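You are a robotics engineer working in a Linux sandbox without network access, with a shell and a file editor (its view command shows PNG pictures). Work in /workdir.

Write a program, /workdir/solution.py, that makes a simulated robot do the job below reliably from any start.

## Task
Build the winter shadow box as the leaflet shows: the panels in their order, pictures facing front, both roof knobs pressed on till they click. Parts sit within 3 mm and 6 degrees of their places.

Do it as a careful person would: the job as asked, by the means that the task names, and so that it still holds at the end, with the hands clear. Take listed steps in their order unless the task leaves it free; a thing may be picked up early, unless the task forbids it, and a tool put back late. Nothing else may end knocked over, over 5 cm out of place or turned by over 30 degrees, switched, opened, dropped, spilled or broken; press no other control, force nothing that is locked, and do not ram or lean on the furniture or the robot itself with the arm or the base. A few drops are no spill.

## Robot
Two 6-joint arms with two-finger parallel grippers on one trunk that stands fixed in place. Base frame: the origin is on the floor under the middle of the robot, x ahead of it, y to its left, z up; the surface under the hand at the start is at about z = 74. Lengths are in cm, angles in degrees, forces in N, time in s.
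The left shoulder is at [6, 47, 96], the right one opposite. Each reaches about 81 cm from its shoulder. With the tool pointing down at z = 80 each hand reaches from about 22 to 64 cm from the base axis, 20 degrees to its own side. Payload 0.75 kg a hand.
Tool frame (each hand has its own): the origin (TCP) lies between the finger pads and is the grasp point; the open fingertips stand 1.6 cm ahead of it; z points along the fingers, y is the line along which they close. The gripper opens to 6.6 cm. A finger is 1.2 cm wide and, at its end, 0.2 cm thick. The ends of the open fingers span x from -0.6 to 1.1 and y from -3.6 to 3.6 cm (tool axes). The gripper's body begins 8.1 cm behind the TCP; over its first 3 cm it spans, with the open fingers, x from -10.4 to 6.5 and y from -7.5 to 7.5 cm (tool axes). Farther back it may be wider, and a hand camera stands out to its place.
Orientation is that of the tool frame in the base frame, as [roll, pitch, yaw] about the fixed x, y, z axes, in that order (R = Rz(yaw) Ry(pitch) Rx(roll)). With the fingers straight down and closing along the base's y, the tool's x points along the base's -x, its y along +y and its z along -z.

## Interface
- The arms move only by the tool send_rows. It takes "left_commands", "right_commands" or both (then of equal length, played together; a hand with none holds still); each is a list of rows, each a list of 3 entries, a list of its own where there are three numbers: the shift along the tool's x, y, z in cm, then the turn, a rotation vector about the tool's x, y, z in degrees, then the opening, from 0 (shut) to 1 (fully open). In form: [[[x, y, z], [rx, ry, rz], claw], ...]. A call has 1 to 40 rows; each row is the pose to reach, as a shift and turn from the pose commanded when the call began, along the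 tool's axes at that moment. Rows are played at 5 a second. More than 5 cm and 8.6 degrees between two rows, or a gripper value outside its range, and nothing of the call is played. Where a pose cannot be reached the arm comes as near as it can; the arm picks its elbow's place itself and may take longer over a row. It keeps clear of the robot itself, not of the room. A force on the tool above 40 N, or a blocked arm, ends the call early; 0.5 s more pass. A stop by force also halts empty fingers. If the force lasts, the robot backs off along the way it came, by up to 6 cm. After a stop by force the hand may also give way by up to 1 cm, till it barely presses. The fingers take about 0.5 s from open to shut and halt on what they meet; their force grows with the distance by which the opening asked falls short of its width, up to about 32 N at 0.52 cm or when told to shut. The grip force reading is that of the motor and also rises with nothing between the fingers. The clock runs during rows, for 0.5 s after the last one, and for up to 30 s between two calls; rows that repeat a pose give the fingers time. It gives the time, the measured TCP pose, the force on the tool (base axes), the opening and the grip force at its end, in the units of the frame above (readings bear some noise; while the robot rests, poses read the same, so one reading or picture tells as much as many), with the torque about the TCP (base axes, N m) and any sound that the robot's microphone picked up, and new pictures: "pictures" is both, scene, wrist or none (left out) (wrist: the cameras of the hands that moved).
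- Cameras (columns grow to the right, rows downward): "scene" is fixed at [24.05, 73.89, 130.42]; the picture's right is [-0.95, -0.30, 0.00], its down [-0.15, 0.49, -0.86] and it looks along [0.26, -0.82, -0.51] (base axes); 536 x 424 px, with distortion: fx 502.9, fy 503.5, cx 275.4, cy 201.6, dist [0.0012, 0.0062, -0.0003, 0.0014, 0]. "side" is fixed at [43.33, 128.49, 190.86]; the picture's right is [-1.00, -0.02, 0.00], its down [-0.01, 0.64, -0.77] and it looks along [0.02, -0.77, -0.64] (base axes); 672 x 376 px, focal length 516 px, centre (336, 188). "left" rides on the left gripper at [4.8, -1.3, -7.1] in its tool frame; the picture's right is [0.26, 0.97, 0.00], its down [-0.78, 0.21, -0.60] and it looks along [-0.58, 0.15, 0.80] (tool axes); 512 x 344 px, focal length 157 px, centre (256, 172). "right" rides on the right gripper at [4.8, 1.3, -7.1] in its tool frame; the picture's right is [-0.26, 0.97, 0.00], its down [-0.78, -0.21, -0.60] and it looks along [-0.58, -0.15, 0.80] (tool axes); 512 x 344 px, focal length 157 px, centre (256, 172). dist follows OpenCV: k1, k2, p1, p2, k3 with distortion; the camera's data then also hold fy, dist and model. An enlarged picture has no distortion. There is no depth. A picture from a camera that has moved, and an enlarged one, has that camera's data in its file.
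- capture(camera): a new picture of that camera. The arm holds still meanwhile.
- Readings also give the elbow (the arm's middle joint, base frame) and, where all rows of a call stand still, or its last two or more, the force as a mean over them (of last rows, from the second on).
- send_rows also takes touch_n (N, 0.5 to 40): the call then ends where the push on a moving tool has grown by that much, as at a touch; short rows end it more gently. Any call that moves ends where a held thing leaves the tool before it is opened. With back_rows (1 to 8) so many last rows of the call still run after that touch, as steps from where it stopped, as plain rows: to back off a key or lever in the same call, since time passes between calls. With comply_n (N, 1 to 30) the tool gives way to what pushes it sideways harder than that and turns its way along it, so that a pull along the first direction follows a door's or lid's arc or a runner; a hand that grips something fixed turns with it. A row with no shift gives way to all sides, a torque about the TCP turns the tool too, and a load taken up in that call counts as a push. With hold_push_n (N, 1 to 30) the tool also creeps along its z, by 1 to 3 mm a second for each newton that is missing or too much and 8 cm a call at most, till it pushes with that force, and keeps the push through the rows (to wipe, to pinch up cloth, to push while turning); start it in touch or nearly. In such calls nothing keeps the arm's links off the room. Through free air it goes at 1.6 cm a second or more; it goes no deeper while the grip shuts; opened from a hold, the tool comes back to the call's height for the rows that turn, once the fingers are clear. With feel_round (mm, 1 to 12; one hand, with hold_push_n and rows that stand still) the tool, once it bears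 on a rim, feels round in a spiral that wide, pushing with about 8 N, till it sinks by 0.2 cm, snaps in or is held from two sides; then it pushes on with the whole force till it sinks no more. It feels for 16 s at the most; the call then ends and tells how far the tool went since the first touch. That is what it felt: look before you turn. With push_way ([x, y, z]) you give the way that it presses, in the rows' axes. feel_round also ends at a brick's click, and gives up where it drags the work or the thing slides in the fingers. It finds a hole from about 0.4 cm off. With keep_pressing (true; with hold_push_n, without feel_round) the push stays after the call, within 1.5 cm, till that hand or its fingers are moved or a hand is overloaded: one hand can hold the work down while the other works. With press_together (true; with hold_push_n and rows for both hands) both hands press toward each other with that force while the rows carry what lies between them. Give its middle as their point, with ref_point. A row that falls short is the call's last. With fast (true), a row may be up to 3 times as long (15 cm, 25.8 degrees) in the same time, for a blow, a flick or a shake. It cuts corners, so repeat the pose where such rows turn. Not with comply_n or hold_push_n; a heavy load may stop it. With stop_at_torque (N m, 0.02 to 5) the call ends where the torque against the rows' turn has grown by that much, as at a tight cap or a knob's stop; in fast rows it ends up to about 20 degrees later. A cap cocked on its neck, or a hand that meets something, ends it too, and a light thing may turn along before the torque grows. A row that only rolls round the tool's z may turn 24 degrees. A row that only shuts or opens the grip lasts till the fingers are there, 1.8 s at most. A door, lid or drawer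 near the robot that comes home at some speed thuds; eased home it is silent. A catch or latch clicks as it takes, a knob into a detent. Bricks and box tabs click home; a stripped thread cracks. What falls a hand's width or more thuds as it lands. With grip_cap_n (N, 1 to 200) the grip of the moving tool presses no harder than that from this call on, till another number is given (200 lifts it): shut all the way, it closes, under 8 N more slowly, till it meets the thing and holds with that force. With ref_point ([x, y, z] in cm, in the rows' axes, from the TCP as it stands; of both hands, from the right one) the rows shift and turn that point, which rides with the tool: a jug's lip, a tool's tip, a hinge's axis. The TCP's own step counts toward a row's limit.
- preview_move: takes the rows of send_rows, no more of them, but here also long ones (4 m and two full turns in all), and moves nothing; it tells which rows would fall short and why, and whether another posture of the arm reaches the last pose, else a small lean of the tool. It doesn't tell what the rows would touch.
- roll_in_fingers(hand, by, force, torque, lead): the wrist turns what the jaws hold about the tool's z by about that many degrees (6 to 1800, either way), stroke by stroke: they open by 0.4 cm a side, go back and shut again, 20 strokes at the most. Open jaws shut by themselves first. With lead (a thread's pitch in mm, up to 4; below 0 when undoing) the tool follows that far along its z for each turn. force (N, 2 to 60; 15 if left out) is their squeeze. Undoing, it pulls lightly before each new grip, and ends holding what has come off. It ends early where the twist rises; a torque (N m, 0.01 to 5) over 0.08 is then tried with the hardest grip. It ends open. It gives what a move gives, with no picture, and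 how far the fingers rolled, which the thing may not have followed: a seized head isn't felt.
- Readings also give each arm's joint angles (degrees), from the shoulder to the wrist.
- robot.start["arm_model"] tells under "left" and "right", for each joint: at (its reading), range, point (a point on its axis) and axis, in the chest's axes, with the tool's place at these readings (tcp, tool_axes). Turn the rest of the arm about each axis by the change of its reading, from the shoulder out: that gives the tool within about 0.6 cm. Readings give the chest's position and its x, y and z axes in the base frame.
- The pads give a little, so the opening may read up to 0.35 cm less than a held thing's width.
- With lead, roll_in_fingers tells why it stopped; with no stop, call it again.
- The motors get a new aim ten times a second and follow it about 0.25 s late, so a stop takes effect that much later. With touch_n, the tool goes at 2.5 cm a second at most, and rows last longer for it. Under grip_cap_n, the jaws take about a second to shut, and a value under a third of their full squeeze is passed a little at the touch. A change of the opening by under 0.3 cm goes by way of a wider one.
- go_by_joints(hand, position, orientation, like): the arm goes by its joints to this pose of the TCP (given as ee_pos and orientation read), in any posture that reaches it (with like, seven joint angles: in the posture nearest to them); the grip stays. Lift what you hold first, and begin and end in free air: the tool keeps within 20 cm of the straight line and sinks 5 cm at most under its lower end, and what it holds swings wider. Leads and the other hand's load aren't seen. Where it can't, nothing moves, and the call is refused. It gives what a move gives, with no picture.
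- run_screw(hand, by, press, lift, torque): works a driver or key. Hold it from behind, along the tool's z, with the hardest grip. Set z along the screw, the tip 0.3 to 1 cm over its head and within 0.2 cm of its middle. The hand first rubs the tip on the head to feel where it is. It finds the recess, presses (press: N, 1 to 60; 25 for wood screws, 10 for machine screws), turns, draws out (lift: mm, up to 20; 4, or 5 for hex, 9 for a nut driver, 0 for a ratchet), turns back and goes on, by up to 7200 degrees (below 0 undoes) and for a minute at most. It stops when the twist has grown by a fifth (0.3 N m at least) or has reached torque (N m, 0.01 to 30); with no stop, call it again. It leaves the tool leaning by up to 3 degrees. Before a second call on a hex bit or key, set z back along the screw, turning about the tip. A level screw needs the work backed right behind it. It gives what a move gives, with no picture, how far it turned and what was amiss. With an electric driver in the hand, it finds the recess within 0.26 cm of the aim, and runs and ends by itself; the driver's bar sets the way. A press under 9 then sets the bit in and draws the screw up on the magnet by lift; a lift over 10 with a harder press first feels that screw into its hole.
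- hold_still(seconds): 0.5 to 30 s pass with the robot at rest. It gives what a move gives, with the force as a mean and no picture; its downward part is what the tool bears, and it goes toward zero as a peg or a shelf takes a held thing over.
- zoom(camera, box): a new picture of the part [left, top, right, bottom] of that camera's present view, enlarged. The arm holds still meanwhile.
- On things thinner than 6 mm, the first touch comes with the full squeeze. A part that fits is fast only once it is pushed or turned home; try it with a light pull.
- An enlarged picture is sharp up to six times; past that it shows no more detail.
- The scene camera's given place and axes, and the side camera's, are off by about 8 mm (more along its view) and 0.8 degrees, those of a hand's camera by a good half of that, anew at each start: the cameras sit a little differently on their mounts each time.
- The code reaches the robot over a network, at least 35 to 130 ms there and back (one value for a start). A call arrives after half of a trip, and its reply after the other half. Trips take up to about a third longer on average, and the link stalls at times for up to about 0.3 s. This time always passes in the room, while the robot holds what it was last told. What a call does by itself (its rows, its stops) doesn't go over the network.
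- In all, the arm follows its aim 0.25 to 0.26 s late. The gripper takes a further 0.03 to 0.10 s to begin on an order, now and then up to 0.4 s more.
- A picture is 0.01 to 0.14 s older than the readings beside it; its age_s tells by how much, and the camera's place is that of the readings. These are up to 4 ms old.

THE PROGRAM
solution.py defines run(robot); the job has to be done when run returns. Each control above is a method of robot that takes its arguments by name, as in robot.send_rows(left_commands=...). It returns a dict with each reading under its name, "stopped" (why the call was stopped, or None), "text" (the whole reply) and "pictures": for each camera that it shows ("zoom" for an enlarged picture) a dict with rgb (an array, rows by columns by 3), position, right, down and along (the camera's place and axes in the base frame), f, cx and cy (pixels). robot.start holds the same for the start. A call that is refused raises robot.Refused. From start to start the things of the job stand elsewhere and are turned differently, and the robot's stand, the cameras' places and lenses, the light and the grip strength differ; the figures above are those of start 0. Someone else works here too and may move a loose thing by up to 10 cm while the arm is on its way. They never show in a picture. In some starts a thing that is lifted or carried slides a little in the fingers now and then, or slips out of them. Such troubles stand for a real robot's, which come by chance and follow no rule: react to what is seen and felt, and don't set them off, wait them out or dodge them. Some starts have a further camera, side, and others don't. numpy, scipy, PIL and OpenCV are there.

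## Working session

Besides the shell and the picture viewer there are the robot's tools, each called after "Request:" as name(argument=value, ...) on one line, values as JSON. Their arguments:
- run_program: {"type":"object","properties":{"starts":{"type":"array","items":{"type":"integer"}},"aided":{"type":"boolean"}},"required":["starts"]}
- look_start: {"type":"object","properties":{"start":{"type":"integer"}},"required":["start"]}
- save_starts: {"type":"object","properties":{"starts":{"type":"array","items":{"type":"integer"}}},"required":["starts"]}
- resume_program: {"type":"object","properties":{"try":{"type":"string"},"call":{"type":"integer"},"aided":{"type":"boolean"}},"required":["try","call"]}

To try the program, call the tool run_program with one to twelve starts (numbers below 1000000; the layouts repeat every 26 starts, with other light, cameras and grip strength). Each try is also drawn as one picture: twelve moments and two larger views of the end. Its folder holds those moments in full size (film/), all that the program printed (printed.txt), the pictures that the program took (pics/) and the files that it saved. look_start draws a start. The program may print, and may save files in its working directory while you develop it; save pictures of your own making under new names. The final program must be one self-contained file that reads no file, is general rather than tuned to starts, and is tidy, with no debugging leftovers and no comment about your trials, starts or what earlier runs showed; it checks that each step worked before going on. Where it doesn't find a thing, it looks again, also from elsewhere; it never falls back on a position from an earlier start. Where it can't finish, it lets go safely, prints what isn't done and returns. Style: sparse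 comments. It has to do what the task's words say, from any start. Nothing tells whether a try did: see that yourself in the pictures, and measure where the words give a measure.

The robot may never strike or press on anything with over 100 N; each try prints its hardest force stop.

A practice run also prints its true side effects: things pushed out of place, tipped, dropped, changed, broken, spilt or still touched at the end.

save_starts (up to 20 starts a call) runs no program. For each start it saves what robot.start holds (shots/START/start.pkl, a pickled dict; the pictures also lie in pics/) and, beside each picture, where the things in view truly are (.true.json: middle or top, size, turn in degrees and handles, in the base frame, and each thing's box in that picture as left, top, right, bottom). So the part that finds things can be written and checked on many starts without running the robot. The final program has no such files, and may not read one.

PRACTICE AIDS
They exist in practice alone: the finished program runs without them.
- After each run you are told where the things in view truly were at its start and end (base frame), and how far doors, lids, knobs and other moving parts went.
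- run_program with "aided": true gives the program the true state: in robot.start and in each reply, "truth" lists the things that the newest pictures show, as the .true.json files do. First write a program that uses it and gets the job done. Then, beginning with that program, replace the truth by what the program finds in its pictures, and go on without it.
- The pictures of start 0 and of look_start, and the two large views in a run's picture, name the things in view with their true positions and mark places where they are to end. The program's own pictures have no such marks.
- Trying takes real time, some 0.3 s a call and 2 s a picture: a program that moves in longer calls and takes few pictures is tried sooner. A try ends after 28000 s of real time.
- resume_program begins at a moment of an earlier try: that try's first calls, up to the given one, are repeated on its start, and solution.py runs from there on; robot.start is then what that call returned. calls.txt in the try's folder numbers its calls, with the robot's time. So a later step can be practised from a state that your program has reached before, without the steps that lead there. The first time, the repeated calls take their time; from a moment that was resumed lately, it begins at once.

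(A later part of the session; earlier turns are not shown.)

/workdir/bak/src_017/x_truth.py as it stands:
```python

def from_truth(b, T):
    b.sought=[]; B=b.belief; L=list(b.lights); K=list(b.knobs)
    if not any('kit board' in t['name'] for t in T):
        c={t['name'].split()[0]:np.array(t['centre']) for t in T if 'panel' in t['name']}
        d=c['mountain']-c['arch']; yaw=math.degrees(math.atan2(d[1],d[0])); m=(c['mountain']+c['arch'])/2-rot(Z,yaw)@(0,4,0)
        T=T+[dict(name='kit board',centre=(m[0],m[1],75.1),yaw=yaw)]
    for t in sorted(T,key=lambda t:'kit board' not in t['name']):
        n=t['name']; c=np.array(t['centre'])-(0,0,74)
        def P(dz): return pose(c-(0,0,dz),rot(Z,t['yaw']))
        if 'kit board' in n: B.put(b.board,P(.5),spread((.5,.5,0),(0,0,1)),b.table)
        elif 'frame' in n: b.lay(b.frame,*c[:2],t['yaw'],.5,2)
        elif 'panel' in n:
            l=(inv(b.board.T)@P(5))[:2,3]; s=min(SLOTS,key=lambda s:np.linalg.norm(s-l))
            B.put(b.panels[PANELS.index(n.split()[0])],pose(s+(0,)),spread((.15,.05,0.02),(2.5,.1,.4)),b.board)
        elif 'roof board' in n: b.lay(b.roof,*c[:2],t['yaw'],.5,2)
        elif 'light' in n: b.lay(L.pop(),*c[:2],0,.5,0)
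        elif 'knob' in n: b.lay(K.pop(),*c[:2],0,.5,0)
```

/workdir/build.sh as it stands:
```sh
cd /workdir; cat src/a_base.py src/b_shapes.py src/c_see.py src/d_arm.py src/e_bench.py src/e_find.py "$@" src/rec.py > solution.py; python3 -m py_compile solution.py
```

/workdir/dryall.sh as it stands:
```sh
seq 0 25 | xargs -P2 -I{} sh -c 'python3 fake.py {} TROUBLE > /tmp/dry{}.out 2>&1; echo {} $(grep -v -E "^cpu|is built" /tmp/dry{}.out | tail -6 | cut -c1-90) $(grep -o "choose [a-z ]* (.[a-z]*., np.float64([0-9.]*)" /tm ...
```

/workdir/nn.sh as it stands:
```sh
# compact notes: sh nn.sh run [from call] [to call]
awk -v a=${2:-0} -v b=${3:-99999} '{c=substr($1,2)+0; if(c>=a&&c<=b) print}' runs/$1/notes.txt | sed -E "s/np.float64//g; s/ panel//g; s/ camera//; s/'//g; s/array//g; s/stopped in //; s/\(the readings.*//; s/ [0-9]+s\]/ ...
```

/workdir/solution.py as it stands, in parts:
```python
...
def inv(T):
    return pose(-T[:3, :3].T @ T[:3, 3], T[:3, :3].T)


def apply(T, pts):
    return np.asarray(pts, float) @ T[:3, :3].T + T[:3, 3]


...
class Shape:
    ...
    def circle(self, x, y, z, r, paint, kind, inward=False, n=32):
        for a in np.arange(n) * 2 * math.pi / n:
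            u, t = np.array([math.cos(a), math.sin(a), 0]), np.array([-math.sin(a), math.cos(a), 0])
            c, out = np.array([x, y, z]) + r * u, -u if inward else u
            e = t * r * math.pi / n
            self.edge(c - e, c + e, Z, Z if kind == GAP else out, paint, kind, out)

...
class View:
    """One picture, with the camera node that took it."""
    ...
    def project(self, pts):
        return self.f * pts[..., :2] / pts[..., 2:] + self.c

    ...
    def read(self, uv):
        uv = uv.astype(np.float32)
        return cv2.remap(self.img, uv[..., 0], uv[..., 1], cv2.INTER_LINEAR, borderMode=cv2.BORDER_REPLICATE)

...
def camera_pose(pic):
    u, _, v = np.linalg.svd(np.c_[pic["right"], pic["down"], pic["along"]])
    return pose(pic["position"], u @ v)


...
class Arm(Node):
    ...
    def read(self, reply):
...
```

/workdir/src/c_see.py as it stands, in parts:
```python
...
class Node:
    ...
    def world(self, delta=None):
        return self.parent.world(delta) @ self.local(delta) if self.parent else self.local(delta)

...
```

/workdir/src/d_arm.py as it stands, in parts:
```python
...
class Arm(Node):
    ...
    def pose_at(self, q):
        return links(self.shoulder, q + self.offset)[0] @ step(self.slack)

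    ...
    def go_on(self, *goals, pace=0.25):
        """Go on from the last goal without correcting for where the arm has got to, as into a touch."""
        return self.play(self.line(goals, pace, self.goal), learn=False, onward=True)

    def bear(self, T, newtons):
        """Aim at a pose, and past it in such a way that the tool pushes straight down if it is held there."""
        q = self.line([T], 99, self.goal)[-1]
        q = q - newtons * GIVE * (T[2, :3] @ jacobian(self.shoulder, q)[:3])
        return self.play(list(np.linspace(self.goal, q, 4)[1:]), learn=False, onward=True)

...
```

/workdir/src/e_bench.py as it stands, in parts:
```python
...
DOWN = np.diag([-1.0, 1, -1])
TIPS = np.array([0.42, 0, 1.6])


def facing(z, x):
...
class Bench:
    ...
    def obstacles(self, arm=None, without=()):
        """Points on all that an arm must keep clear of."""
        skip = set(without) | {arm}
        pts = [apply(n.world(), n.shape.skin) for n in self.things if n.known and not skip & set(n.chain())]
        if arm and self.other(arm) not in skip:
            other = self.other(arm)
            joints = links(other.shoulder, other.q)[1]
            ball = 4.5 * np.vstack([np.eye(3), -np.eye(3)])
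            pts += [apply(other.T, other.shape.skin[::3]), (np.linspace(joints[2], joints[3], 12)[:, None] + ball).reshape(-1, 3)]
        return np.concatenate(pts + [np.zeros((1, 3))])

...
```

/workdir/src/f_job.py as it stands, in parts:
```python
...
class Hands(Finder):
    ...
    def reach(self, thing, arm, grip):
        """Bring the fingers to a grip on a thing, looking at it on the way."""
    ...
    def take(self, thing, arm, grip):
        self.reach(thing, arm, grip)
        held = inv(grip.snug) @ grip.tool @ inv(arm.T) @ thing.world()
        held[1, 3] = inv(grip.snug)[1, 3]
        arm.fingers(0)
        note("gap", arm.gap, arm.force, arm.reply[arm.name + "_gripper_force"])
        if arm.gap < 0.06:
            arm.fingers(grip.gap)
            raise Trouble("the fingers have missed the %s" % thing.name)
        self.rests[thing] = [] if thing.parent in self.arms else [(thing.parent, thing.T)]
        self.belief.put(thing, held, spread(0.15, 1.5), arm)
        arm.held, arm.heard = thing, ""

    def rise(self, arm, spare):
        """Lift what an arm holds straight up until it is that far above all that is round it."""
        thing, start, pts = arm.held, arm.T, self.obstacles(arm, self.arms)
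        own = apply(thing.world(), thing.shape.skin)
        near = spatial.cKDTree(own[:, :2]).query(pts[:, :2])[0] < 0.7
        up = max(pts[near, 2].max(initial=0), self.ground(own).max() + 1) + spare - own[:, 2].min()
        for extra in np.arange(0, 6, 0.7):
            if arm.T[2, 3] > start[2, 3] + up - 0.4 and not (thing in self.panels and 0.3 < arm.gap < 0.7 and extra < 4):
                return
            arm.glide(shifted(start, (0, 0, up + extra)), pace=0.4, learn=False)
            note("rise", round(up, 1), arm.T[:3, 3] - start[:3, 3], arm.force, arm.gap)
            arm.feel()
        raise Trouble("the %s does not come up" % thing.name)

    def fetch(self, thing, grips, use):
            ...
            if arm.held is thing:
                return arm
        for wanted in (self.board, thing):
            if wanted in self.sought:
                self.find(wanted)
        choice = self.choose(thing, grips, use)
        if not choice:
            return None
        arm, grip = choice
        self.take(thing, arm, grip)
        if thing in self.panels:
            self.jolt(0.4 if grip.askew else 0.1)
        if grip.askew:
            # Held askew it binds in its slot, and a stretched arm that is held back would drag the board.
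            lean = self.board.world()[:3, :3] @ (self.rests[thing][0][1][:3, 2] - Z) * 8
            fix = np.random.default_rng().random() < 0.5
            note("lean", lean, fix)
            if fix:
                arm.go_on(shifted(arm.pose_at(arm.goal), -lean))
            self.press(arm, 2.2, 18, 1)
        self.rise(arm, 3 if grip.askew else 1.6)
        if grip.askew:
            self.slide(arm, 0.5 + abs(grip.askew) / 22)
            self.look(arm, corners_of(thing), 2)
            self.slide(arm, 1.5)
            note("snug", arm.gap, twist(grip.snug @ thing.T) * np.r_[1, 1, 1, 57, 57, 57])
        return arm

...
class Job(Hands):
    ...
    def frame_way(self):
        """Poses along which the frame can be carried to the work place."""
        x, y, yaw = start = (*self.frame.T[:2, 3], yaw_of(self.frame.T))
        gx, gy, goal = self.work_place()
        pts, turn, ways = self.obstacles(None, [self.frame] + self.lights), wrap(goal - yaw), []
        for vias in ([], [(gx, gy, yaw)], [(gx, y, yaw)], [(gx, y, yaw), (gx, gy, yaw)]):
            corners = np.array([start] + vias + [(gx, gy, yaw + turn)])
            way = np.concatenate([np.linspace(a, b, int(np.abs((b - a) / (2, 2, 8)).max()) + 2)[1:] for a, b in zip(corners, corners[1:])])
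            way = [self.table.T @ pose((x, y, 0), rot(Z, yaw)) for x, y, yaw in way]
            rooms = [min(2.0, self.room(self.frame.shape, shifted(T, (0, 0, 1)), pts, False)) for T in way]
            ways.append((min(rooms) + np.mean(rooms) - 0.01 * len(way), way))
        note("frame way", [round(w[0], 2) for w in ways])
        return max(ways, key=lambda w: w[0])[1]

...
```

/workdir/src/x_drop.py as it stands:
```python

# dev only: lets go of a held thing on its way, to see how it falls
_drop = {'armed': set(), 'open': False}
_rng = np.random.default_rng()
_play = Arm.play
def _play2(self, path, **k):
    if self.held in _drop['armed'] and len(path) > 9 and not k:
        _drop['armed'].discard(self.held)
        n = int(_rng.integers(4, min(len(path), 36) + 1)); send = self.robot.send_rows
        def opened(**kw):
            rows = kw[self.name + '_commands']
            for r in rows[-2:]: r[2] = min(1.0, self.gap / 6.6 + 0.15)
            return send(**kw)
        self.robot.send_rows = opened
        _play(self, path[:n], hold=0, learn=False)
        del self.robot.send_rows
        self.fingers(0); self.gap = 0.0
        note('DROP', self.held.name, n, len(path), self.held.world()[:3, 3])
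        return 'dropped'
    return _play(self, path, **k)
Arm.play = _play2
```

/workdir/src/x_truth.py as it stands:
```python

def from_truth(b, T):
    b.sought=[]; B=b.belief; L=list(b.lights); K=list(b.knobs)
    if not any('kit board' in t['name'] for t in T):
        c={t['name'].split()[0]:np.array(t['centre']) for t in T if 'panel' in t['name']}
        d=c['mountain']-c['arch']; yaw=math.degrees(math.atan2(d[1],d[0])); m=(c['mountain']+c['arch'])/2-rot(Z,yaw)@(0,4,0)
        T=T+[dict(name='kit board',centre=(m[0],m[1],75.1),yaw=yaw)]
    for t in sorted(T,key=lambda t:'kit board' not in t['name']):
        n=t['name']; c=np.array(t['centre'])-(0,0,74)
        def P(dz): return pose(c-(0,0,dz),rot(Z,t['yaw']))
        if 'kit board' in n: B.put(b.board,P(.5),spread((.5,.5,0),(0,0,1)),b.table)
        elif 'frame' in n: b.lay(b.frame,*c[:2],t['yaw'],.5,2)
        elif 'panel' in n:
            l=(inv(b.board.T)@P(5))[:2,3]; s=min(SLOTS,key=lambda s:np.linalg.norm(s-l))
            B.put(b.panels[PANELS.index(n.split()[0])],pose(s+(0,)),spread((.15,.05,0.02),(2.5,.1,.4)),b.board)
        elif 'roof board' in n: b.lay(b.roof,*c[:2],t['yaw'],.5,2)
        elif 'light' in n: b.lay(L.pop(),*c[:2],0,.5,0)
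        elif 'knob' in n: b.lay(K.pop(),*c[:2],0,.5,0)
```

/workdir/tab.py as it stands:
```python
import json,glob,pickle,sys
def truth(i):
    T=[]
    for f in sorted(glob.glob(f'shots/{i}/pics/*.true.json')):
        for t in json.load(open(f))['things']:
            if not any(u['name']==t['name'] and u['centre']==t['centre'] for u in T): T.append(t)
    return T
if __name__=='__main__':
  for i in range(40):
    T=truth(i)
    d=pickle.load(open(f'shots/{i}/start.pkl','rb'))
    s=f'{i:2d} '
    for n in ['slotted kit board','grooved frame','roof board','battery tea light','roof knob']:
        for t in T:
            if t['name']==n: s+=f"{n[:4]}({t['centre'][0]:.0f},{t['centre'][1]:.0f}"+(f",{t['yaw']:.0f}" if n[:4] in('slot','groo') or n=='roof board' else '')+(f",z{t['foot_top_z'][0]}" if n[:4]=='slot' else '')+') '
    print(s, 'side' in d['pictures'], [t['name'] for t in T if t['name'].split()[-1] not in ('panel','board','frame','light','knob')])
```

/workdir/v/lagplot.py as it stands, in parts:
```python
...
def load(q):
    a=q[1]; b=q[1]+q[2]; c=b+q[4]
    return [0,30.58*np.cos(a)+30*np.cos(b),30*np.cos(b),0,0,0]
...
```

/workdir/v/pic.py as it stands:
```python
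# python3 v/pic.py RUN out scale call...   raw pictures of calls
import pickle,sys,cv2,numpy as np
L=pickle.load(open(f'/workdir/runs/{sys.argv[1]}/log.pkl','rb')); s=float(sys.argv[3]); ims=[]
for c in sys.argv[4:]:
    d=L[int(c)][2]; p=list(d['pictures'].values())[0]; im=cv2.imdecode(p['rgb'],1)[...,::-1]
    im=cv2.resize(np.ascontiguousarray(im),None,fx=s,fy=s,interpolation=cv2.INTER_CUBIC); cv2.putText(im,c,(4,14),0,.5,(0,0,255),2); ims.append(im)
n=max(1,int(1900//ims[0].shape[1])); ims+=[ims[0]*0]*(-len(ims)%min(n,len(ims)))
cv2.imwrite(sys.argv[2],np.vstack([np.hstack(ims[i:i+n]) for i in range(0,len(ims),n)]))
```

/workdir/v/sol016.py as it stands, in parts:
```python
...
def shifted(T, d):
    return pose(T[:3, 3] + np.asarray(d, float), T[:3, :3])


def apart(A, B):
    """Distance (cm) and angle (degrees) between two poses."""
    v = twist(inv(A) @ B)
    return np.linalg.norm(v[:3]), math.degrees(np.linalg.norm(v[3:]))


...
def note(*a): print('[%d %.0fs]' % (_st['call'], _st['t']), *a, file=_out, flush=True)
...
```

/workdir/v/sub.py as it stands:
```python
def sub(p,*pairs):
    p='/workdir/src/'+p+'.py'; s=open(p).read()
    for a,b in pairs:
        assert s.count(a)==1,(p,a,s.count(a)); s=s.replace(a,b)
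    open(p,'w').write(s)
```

View /workdir/runs/018_start109/film.png

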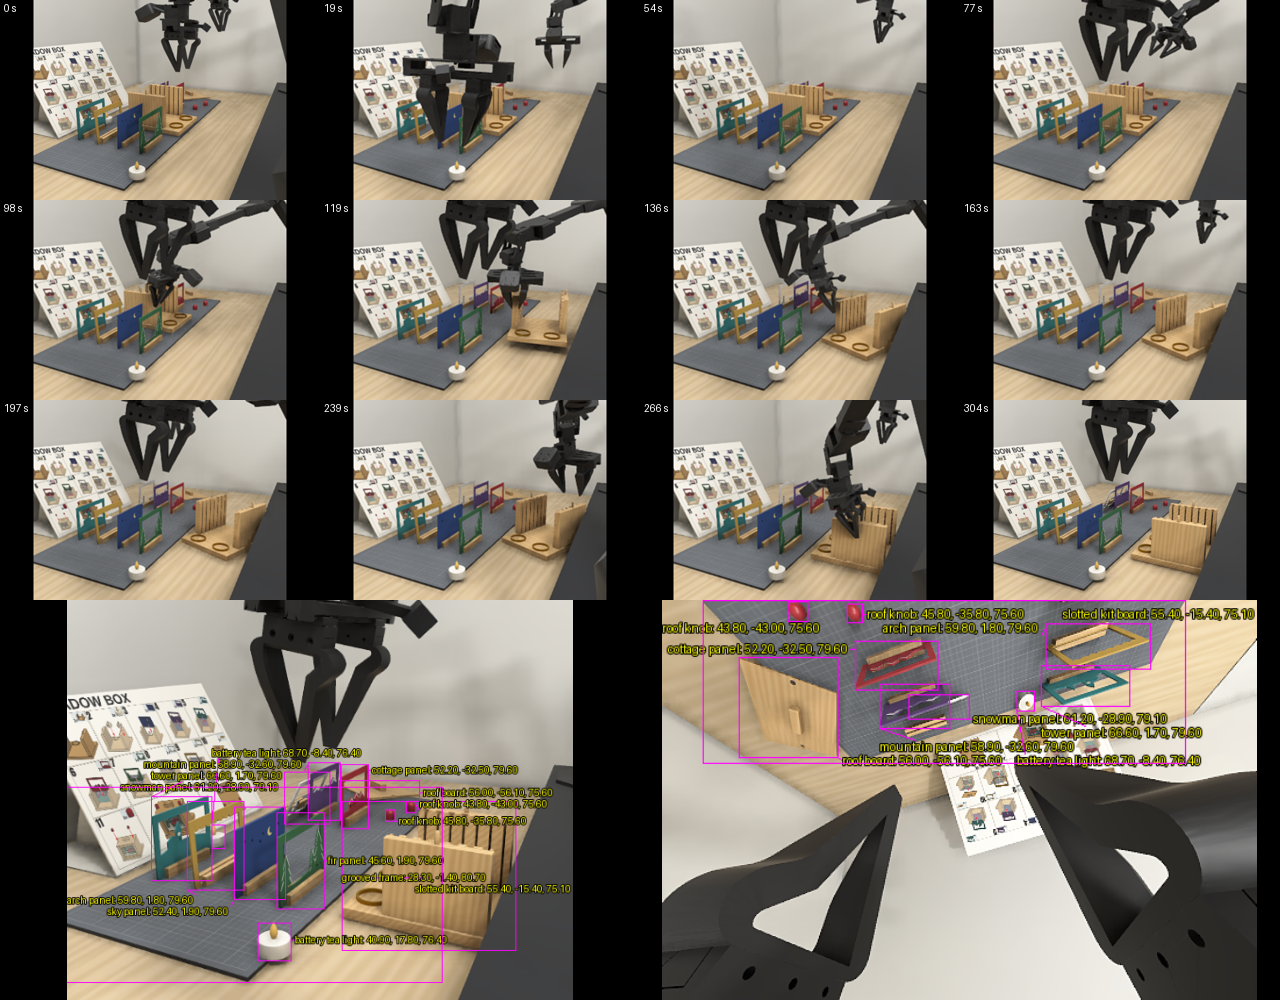

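```bash
cd /workdir && python3 - <<'E'
import pickle,cv2,numpy as np
src=open('solution.py').read().split('import pickle as _pk')[0]; G={}; exec(src,G); globals().update(G)
ims=[]
s=pickle.load(open('shots/0/start.pkl','rb'))
for name in ('scene','side'):
    p=s['pictures'][name]; v=View(p,None); T=inv(camera_pose(p)); im=cv2.resize(np.ascontiguousarray(v.rgb[...,::-1]),None,fx=2,fy=2,interpolation=cv2.INTER_CUBIC)
    for x,z,c in ((17,74,(0,0,255)),(17,77,(0,255,0)),(14,77,(255,0,0))):
        for y in range(-60,61,6):
            P=apply(T,(x,y,z))
            if P[2]>5: cv2.circle(im,tuple((v.project(P)*2+.5).astype(int).tolist()),2,c,-1)
    ims.append(im)
h=max(i.shape[0] for i in ims)
cv2.imwrite('/tmp/m.png',np.hstack([np.pad(i,((0,h-i.shape[0]),(0,0),(0,0))) for i in ims])[:,500:])
E
sh nn.sh 018_start109 0 28 | grep found | cut -c1-100
```

```text
 16 found board | 52.3 -16.5 75.3 -94 T 55.3 -15.4 75.1 -91.0 0 
 16 found tea light | 39.9 17.6 76.3 0 T 40.8 17.8 76.4 -60.0 0 
 16 found tea light | 66. -10.6 76.4 0 T 68.6 -8.4 76.4 16.0 0 
 18 found frame | 47.6 -15.4 81.4 86 T 49.8 -15.0 81.3 89.0 0 
 18 found roof | 51.7 -57.1 75.4 136 T 55.9 -56.1 75.6 139.0 3 
 18 found knob | 39.9 -43.2 75.6 0 T 43.7 -43.0 75.6 57.0 0 
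 18 found knob | 42.4 -36. 75.6 0 T 45.8 -35.7 75.6 -2.0 0 
```

View /tmp/m.png

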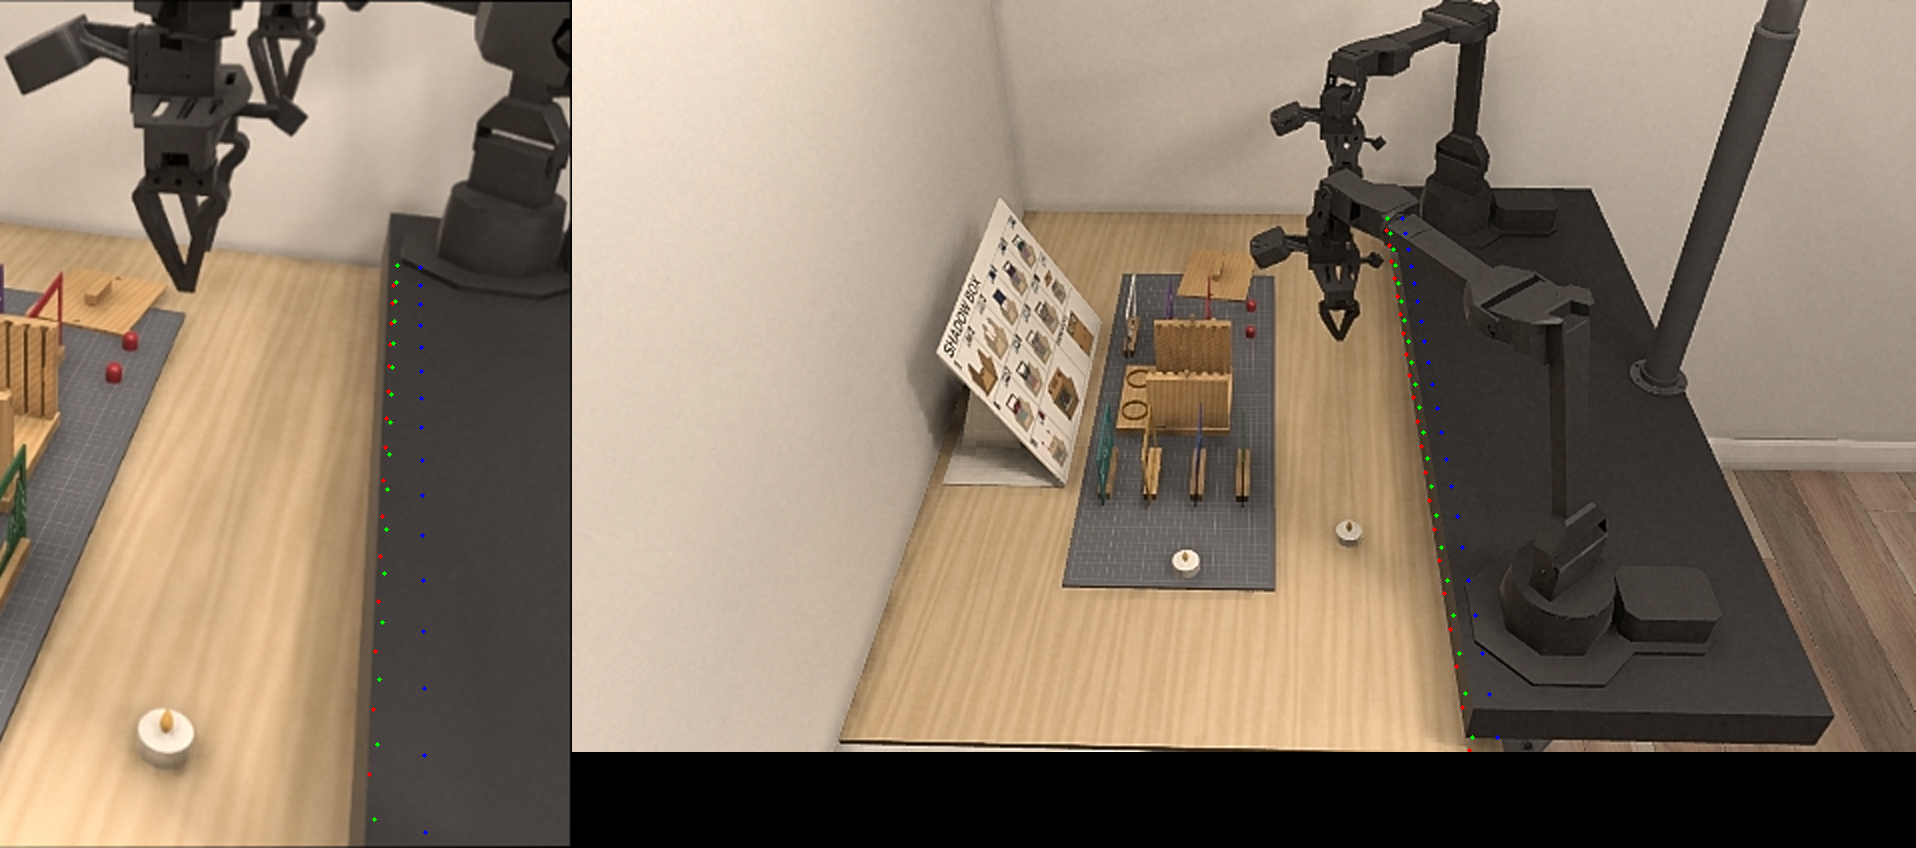

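```bash
cd /workdir && python3 - <<'E'
import pickle,cv2,numpy as np
src=open('solution.py').read().split('import pickle as _pk')[0]; G={}; exec(src,G); globals().update(G)
s=pickle.load(open('shots/0/start.pkl','rb'))
V={n:(View(s['pictures'][n],None),inv(camera_pose(s['pictures'][n]))) for n in ('scene','side')}
def pr(n,p): return V[n][0].project(apply(V[n][1],p))
def res(v):
    xf,xb,Yy,zt,zb=v
    return np.concatenate([pr('side',(xf,Yy,zt))-(450,356),pr('side',(xf,Yy,zb))-(448,369),pr('side',(xb,Yy,zt))-(630,357.5),pr('side',(xb,-Yy,zt))-(509.5,94.5),pr('scene',(xf,-Yy,zt))-(445,107)])
r=optimize.least_squares(res,[17,-20,60,82,76]); print(r.x,r.fun.round(1))
print(s['arm_model']['left']['point'], s.keys())
import glob
for f in sorted(glob.glob('shots/*/start.pkl'))[:8]:
    s=pickle.load(open(f,'rb')); print(f,s['chest position'],s['chest axes'][0],list(s['pictures']))
E
python3 v/pic.py 017_start119 /tmp/m.png 1.8 342 352
```

```text
[ 18.2636088  -23.62587836  60.665736    83.74612463  78.04361448] [-0.6 -0.8 -2.  -0.5  0.9  1.2 -1.6  0.4  2.8  0.1]
[[6.0, 47.0, -4.81], [6.0, 47.0, 0.0], [6.0, 47.0, 0.0], [14.42, 36.41, 27.43], [26.84, 20.77, 28.43], [33.06, 12.95, 28.92], [32.97, 13.05, 18.45]] dict_keys(['stopped', 'text', 'time', 'left_ee_pos', 'left_orientation', 'left_force', 'left_torque', 'left_finger_gap', 'left_gripper_force', 'left_joint angles', 'left_elbow', 'right_ee_pos', 'right_orientation', 'right_force', 'right_torque', 'right_finger_gap', 'right_gripper_force', 'right_joint angles', 'right_elbow', 'chest position', 'chest axes', 'pictures', 'arm_model'])
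shots/0/start.pkl [-0.0, 0.01, 95.99] [1.0, 0.0004, 0.0] ['scene', 'right', 'left', 'side']
shots/1/start.pkl [0.01, 0.0, 95.99] [1.0, 0.0, 0.0] ['scene', 'right', 'left', 'side']
shots/10/start.pkl [-0.01, -0.0, 95.99] [1.0, 0.0, 0.0] ['scene', 'right', 'left', 'side']
shots/11/start.pkl [0.01, -0.0, 96.01] [1.0, 0.0, 0.0] ['scene', 'right', 'left', 'side']
shots/12/start.pkl [-0.0, -0.01, 96.0] [1.0, 0.0004, 0.0] ['scene', 'right', 'left', 'side']
shots/13/start.pkl [0.01, -0.0, 96.0] [1.0, 0.0, 0.0] ['scene', 'right', 'left', 'side']
shots/14/start.pkl [0.01, 0.01, 95.99] [1.0, 0.0, 0.0] ['scene', 'right', 'left', 'side']
shots/15/start.pkl [-0.0, -0.0, 95.99] [1.0, 0.0004, 0.0] ['scene', 'right', 'left', 'side']
```

```bash
cd /workdir
python3 - <<'E'
exec(open('v/sub.py').read())
sub('f_job',('''            lean = self.board.world()[:3, :3] @ (self.rests[thing][0][1][:3, 2] - Z) * 8
            fix = np.random.default_rng().random() < 0.5
            note("lean", lean, fix)
            if fix:
                arm.go_on(shifted(arm.pose_at(arm.goal), -lean))
''','''            arm.go_on(shifted(arm.pose_at(arm.goal), 8 * (Z - up)))
'''),
('''        arm, grip = choice
        self.take(thing, arm, grip)
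''','''        arm, grip = choice
        up = self.take(thing, arm, grip)[:3, 2]
'''),
('''        self.reach(thing, arm, grip)
        held = inv(grip.snug) @ grip.tool @ inv(arm.T) @ thing.world()
''','''        """Shut the fingers on a thing; tells how it stood."""
        self.reach(thing, arm, grip)
        stood = thing.world()
        held = inv(grip.snug) @ grip.tool @ inv(arm.T) @ stood
'''),
('''        arm.held, arm.heard = thing, ""
''','''        arm.held, arm.heard = thing, ""
        return stood
'''),
('''        for vias in ([], [(gx, gy, yaw)], [(gx, y, yaw)], [(gx, y, yaw), (gx, gy, yaw)]):
            corners = np.array([start] + vias + [(gx, gy, yaw + turn)])
''','''        options = [[], [(gx, y, yaw)]]
        for tx in (gx, 30.5, 32):
            options += [[(tx, gy, yaw), (tx, gy, yaw + turn)]] + [[(tx, y, yaw), (tx, ty, yaw), (tx, ty, yaw + turn)] for ty in (y, gy)]
        for vias in options:
            corners = np.array([start] + vias + [(gx, gy, yaw + turn)])
'''),
('''int(np.abs((b - a) / (2, 2, 8)).max()) + 2)[1:] for a, b in zip(corners, corners[1:])])''','''math.ceil(np.abs((b - a) / (2, 2, 8)).max()) + 1)[1:] for a, b in zip(corners, corners[1:])])'''),
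('''            ways.append((min(rooms) + np.mean(rooms) - 0.01 * len(way), way))''','''            ways.append((min(rooms[2:] or rooms) + np.mean(rooms) - 0.01 * len(way), way))'''),
('''arm.force, arm.gap)
        finally:''','''arm.force, arm.gap)
                if np.linalg.norm((arm.T - part[-1])[:2, 3]) > 2 or apart(arm.T, part[-1])[1] > 6:
                    break
        finally:'''),
)
sub('e_bench',('''TIPS = np.array([0.42, 0, 1.6])
''','''TIPS = np.array([0.42, 0, 1.6])
STAND = np.array([(17, y, z) for y in np.arange(-60, 60, 1.5) for z in (78, 81, 84)])  # the front of the robot's own stand
'''),
('return np.concatenate(pts + [np.zeros((1, 3))])','return np.concatenate(pts + [STAND])'))
E
sh build.sh src/f_job.py; sh dryall.sh; echo; for i in 5 7 11 15 20 24; do grep -m1 "frame way" /tmp/dry$i/notes.txt | sed 's/np.float64//g'; grep " carry " /tmp/dry$i/notes.txt; done
```

```text
0 File "<string>", line 1748, in seat_light File "<string>", line 1719, in over File "<string>", line 1431, in fetch TypeError: 'NoneType' object is not subscriptable 2.1;1 File "<string>", line 1653, in clear_way File "<string>", line 1506, in park File "<string>", line 1431, in fetch TypeError: 'NoneType' object is not subscriptable 0.0;2 File "<string>", line 1748, in seat_light File "<string>", line 1719, in over File "<string>", line 1431, in fetch TypeError: 'NoneType' object is not subscriptable 2.1;3 File "<string>", line 1748, in seat_light File "<string>", line 1719, in over File "<string>", line 1431, in fetch TypeError: 'NoneType' object is not subscriptable 2.1;4 File "<string>", line 1748, in seat_light File "<string>", line 1719, in over File "<string>", line 1431, in fetch TypeError: 'NoneType' object is not subscriptable 2.9;5 File "<string>", line 1725, in over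 File "<string>", line 1506, in park File "<string>", line 1431, in fetch TypeError: 'NoneType' object is not subscriptable 15.8;6 File "<string>", line 1653, in clear_way File "<string>", line 1506, in park File "<string>", line 1431, in fetch TypeError: 'NoneType' object is not subscriptable 0.8;7 File "<string>", line 1748, in seat_light File "<string>", line 1719, in over File "<string>", line 1431, in fetch TypeError: 'NoneType' object is not subscriptable 2.1;9 File "<string>", line 1653, in clear_way File "<string>", line 1506, in park File "<string>", line 1431, in fetch TypeError: 'NoneType' object is not subscriptable 0.0;8 File "<string>", line 1748, in seat_light File "<string>", line 1719, in over File "<string>", line 1431, in fetch TypeError: 'NoneType' object is not subscriptable 3.4;11 File "<string>", line 1653, in clear_way File "<string>", line 1506, in park File "<string>", line 1431, in fetch TypeError: 'NoneType' object is not subscriptable 0.0;10 File "<string>", line 1653, in clear_way File "<string>", line 1506, in park File "<string>", line 1431, in fetch TypeError: 'NoneType' object is not subscriptable 1.6;13 File "<string>", line 1653, in clear_way File "<string>", line 1506, in park File "<string>", line 1431, in fetch TypeError: 'NoneType' object is not subscriptable 0.0;12 File "<string>", line 1748, in seat_light File "<string>", line 1719, in over File "<string>", line 1431, in fetch TypeError: 'NoneType' object is not subscriptable 11.4;14 File "<string>", line 1748, in seat_light File "<string>", line 1719, in over File "<string>", line 1431, in fetch TypeError: 'NoneType' object is not subscriptable 2.6;15 File "<string>", line 1748, in seat_light File "<string>", line 1719, in over File "<string>", line 1431, in fetch TypeError: 'NoneType'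 object is not subscriptable 2.6;16 File "<string>", line 1748, in seat_light File "<string>", line 1719, in over File "<string>", line 1431, in fetch TypeError: 'NoneType' object is not subscriptable 2.3;17 File "<string>", line 1748, in seat_light File "<string>", line 1719, in over File "<string>", line 1431, in fetch TypeError: 'NoneType' object is not subscriptable 2.2;19 File "<string>", line 1653, in clear_way File "<string>", line 1506, in park File "<string>", line 1431, in fetch TypeError: 'NoneType' object is not subscriptable 0.5;20 File "<string>", line 1653, in clear_way File "<string>", line 1506, in park File "<string>", line 1431, in fetch TypeError: 'NoneType' object is not subscriptable 0.0;18 File "<string>", line 1748, in seat_light File "<string>", line 1719, in over File "<string>", line 1431, in fetch TypeError: 'NoneType' object is not subscriptable 2.6;21 File "<string>", line 1653, in clear_way File "<string>", line 1506, in park File "<string>", line 1431, in fetch TypeError: 'NoneType' object is not subscriptable 0.0;22 File "<string>", line 1748, in seat_light File "<string>", line 1719, in over File "<string>", line 1431, in fetch TypeError: 'NoneType' object is not subscriptable 2.9;24 File "<string>", line 1748, in seat_light File "<string>", line 1719, in over File "<string>", line 1431, in fetch TypeError: 'NoneType' object is not subscriptable 2.3;23 File "<string>", line 1748, in seat_light File "<string>", line 1719, in over File "<string>", line 1431, in fetch TypeError: 'NoneType' object is not subscriptable 7.3;25 File "<string>", line 1748, in seat_light File "<string>", line 1719, in over File "<string>", line 1431, in fetch TypeError: 'NoneType' object is not subscriptable 4.7;
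[0 0s] frame way [(-0.85), (2.15), (0.24), (2.2), (2.2), (0.38), (2.71), (2.7), (0.1), (3.6), (1.59)]
[0 0s] carry 40 [30.  0.] -90
[0 0s] frame way [(2.99), (3.85), (2.99), (3.84), (3.84), (2.99), (3.84), (3.83), (2.83), (3.85), (3.84)]
[0 0s] carry 15 [30.  0.] -90
[0 0s] frame way [(-0.31), (3.77), (-0.23), (3.76), (3.76), (-0.2), (3.78), (3.77), (-0.27), (3.77), (3.76)]
[0 0s] frame way [(3.93), (3.87), (3.91), (3.85), (3.85), (3.9), (3.85), (3.84), (3.91), (3.86), (3.85)]
[0 0s] carry 7 [31.  0.] -90
[0 0s] frame way [(2.99), (3.85), (2.99), (3.84), (3.84), (2.99), (3.84), (3.83), (2.83), (3.85), (3.84)]
[0 0s] frame way [(3.9), (2.49), (2.77), (2.81), (2.81), (2.98), (2.99), (2.99), (3.16), (3.83), (3.26)]
[0 0s] carry 10 [30.  0.] -90
```

```bash
cd /workdir && cat replay.py | head -40; grep -h " watch " runs/017_start102/notes.txt | head -20; sh nn.sh 017_start102 | grep -E " feet " | awk '{print $1}' | tr '\n' ' '
```

```text
# replay(RUN, source, call): runs the source on the logged replies up to that call; gives the globals, the bench and the reply
import pickle,sys,os,numpy as np,cv2
class Halt(BaseException): pass
def unpack(d):
    d=dict(d); d['pictures']={k:{**v,'rgb':cv2.imdecode(v['rgb'],1)} for k,v in d.get('pictures',{}).items()}; return d
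def replay(run,source,call,patch=None):
    L=pickle.load(open(f'/workdir/runs/{run}/log.pkl','rb')); src=open(source).read()
    os.makedirs('/tmp/rp'+run,exist_ok=True); os.chdir('/tmp/rp'+run); G={}; exec(src,G)
    if patch: patch(G)
    box={}; init=G['Bench'].__init__
    def i2(s,r): box['b']=s; init(s,r)
    G['Bench'].__init__=i2
    class R:
        class Refused(Exception): pass
        start=unpack(L[0][2]); i=0
        def __getattr__(s,n):
            def f(**k):
                s.i+=1
                if s.i>=len(L): raise Halt
                m,kk,d=L[s.i]
                if m!=n: print('DIVERGED',s.i,m,n); raise Halt
                if isinstance(d,str): raise s.Refused(d)
                d=unpack(d)
                if s.i==call: box['d']=d; box['k']=kk; raise Halt
                return d
            return f
    try: G['_run'](G['_Rec'](R()))
    except Halt: pass
    os.chdir('/workdir')
    return G,box['b'],box.get('d'),box.get('k')
def overlay(G,view,best,name,scale=2):
    im=cv2.resize(np.ascontiguousarray(view.rgb[...,::-1]),None,fx=scale,fy=scale,interpolation=cv2.INTER_CUBIC)
    for u,w,k in zip(best['S']['uv'],best['fit'],best['S']['kind']):
        if k!=3: cv2.circle(im,tuple(np.round(((u+.5)*scale-.5)*8).astype(int).tolist()),10,(0,255,0) if w>.3 else (255,0,255),-1,cv2.LINE_AA,3)
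    cv2.imwrite(name,im)
[70 184s] watch 35 50 29
[82 222s] watch 25 35 34
[137 322s] watch 35 35 34
[179 401s] watch 40 30 25
[208 450s] watch 40 30 25
[241 513s] watch 40 30 25
[272 567s] watch 40 30 25
[301 619s] watch 40 30 25
[335 686s] watch 40 30 25
[366 744s] watch 40 30 25
[401 812s] watch 35 40 25
[438 884s] watch 35 25 25
[471 948s] watch 35 25 25
182 186 192 211 215 221 244 248 256 275 279 285 304 308 314 338 342 350 369 373 382 
```

```bash
cd /workdir && wc -l src/*.py && cat build.sh && grep -n "_take" fake.py
```

```text
    72 src/a_base.py
   219 src/b_shapes.py
   354 src/c_see.py
   225 src/d_arm.py
   195 src/e_bench.py
   178 src/e_find.py
   685 src/f_job.py
    66 src/rec.py
    21 src/x_drop.py
    40 src/x_exp2.py
    30 src/x_exp3.py
    27 src/x_explore.py
    11 src/x_survey.py
    18 src/x_truth.py
  2141 total
cd /workdir; cat src/a_base.py src/b_shapes.py src/c_see.py src/d_arm.py src/e_bench.py src/e_find.py "$@" src/rec.py > solution.py; python3 -m py_compile solution.py
31:_take=G['Hands'].take
33:    G['W']={'frame':1.78,'tea light':3.6,'knob':1.7,'roof':1.45 if g.gap<6 else 5.55}.get(t.name,.13); _take(s,t,a,g)
```

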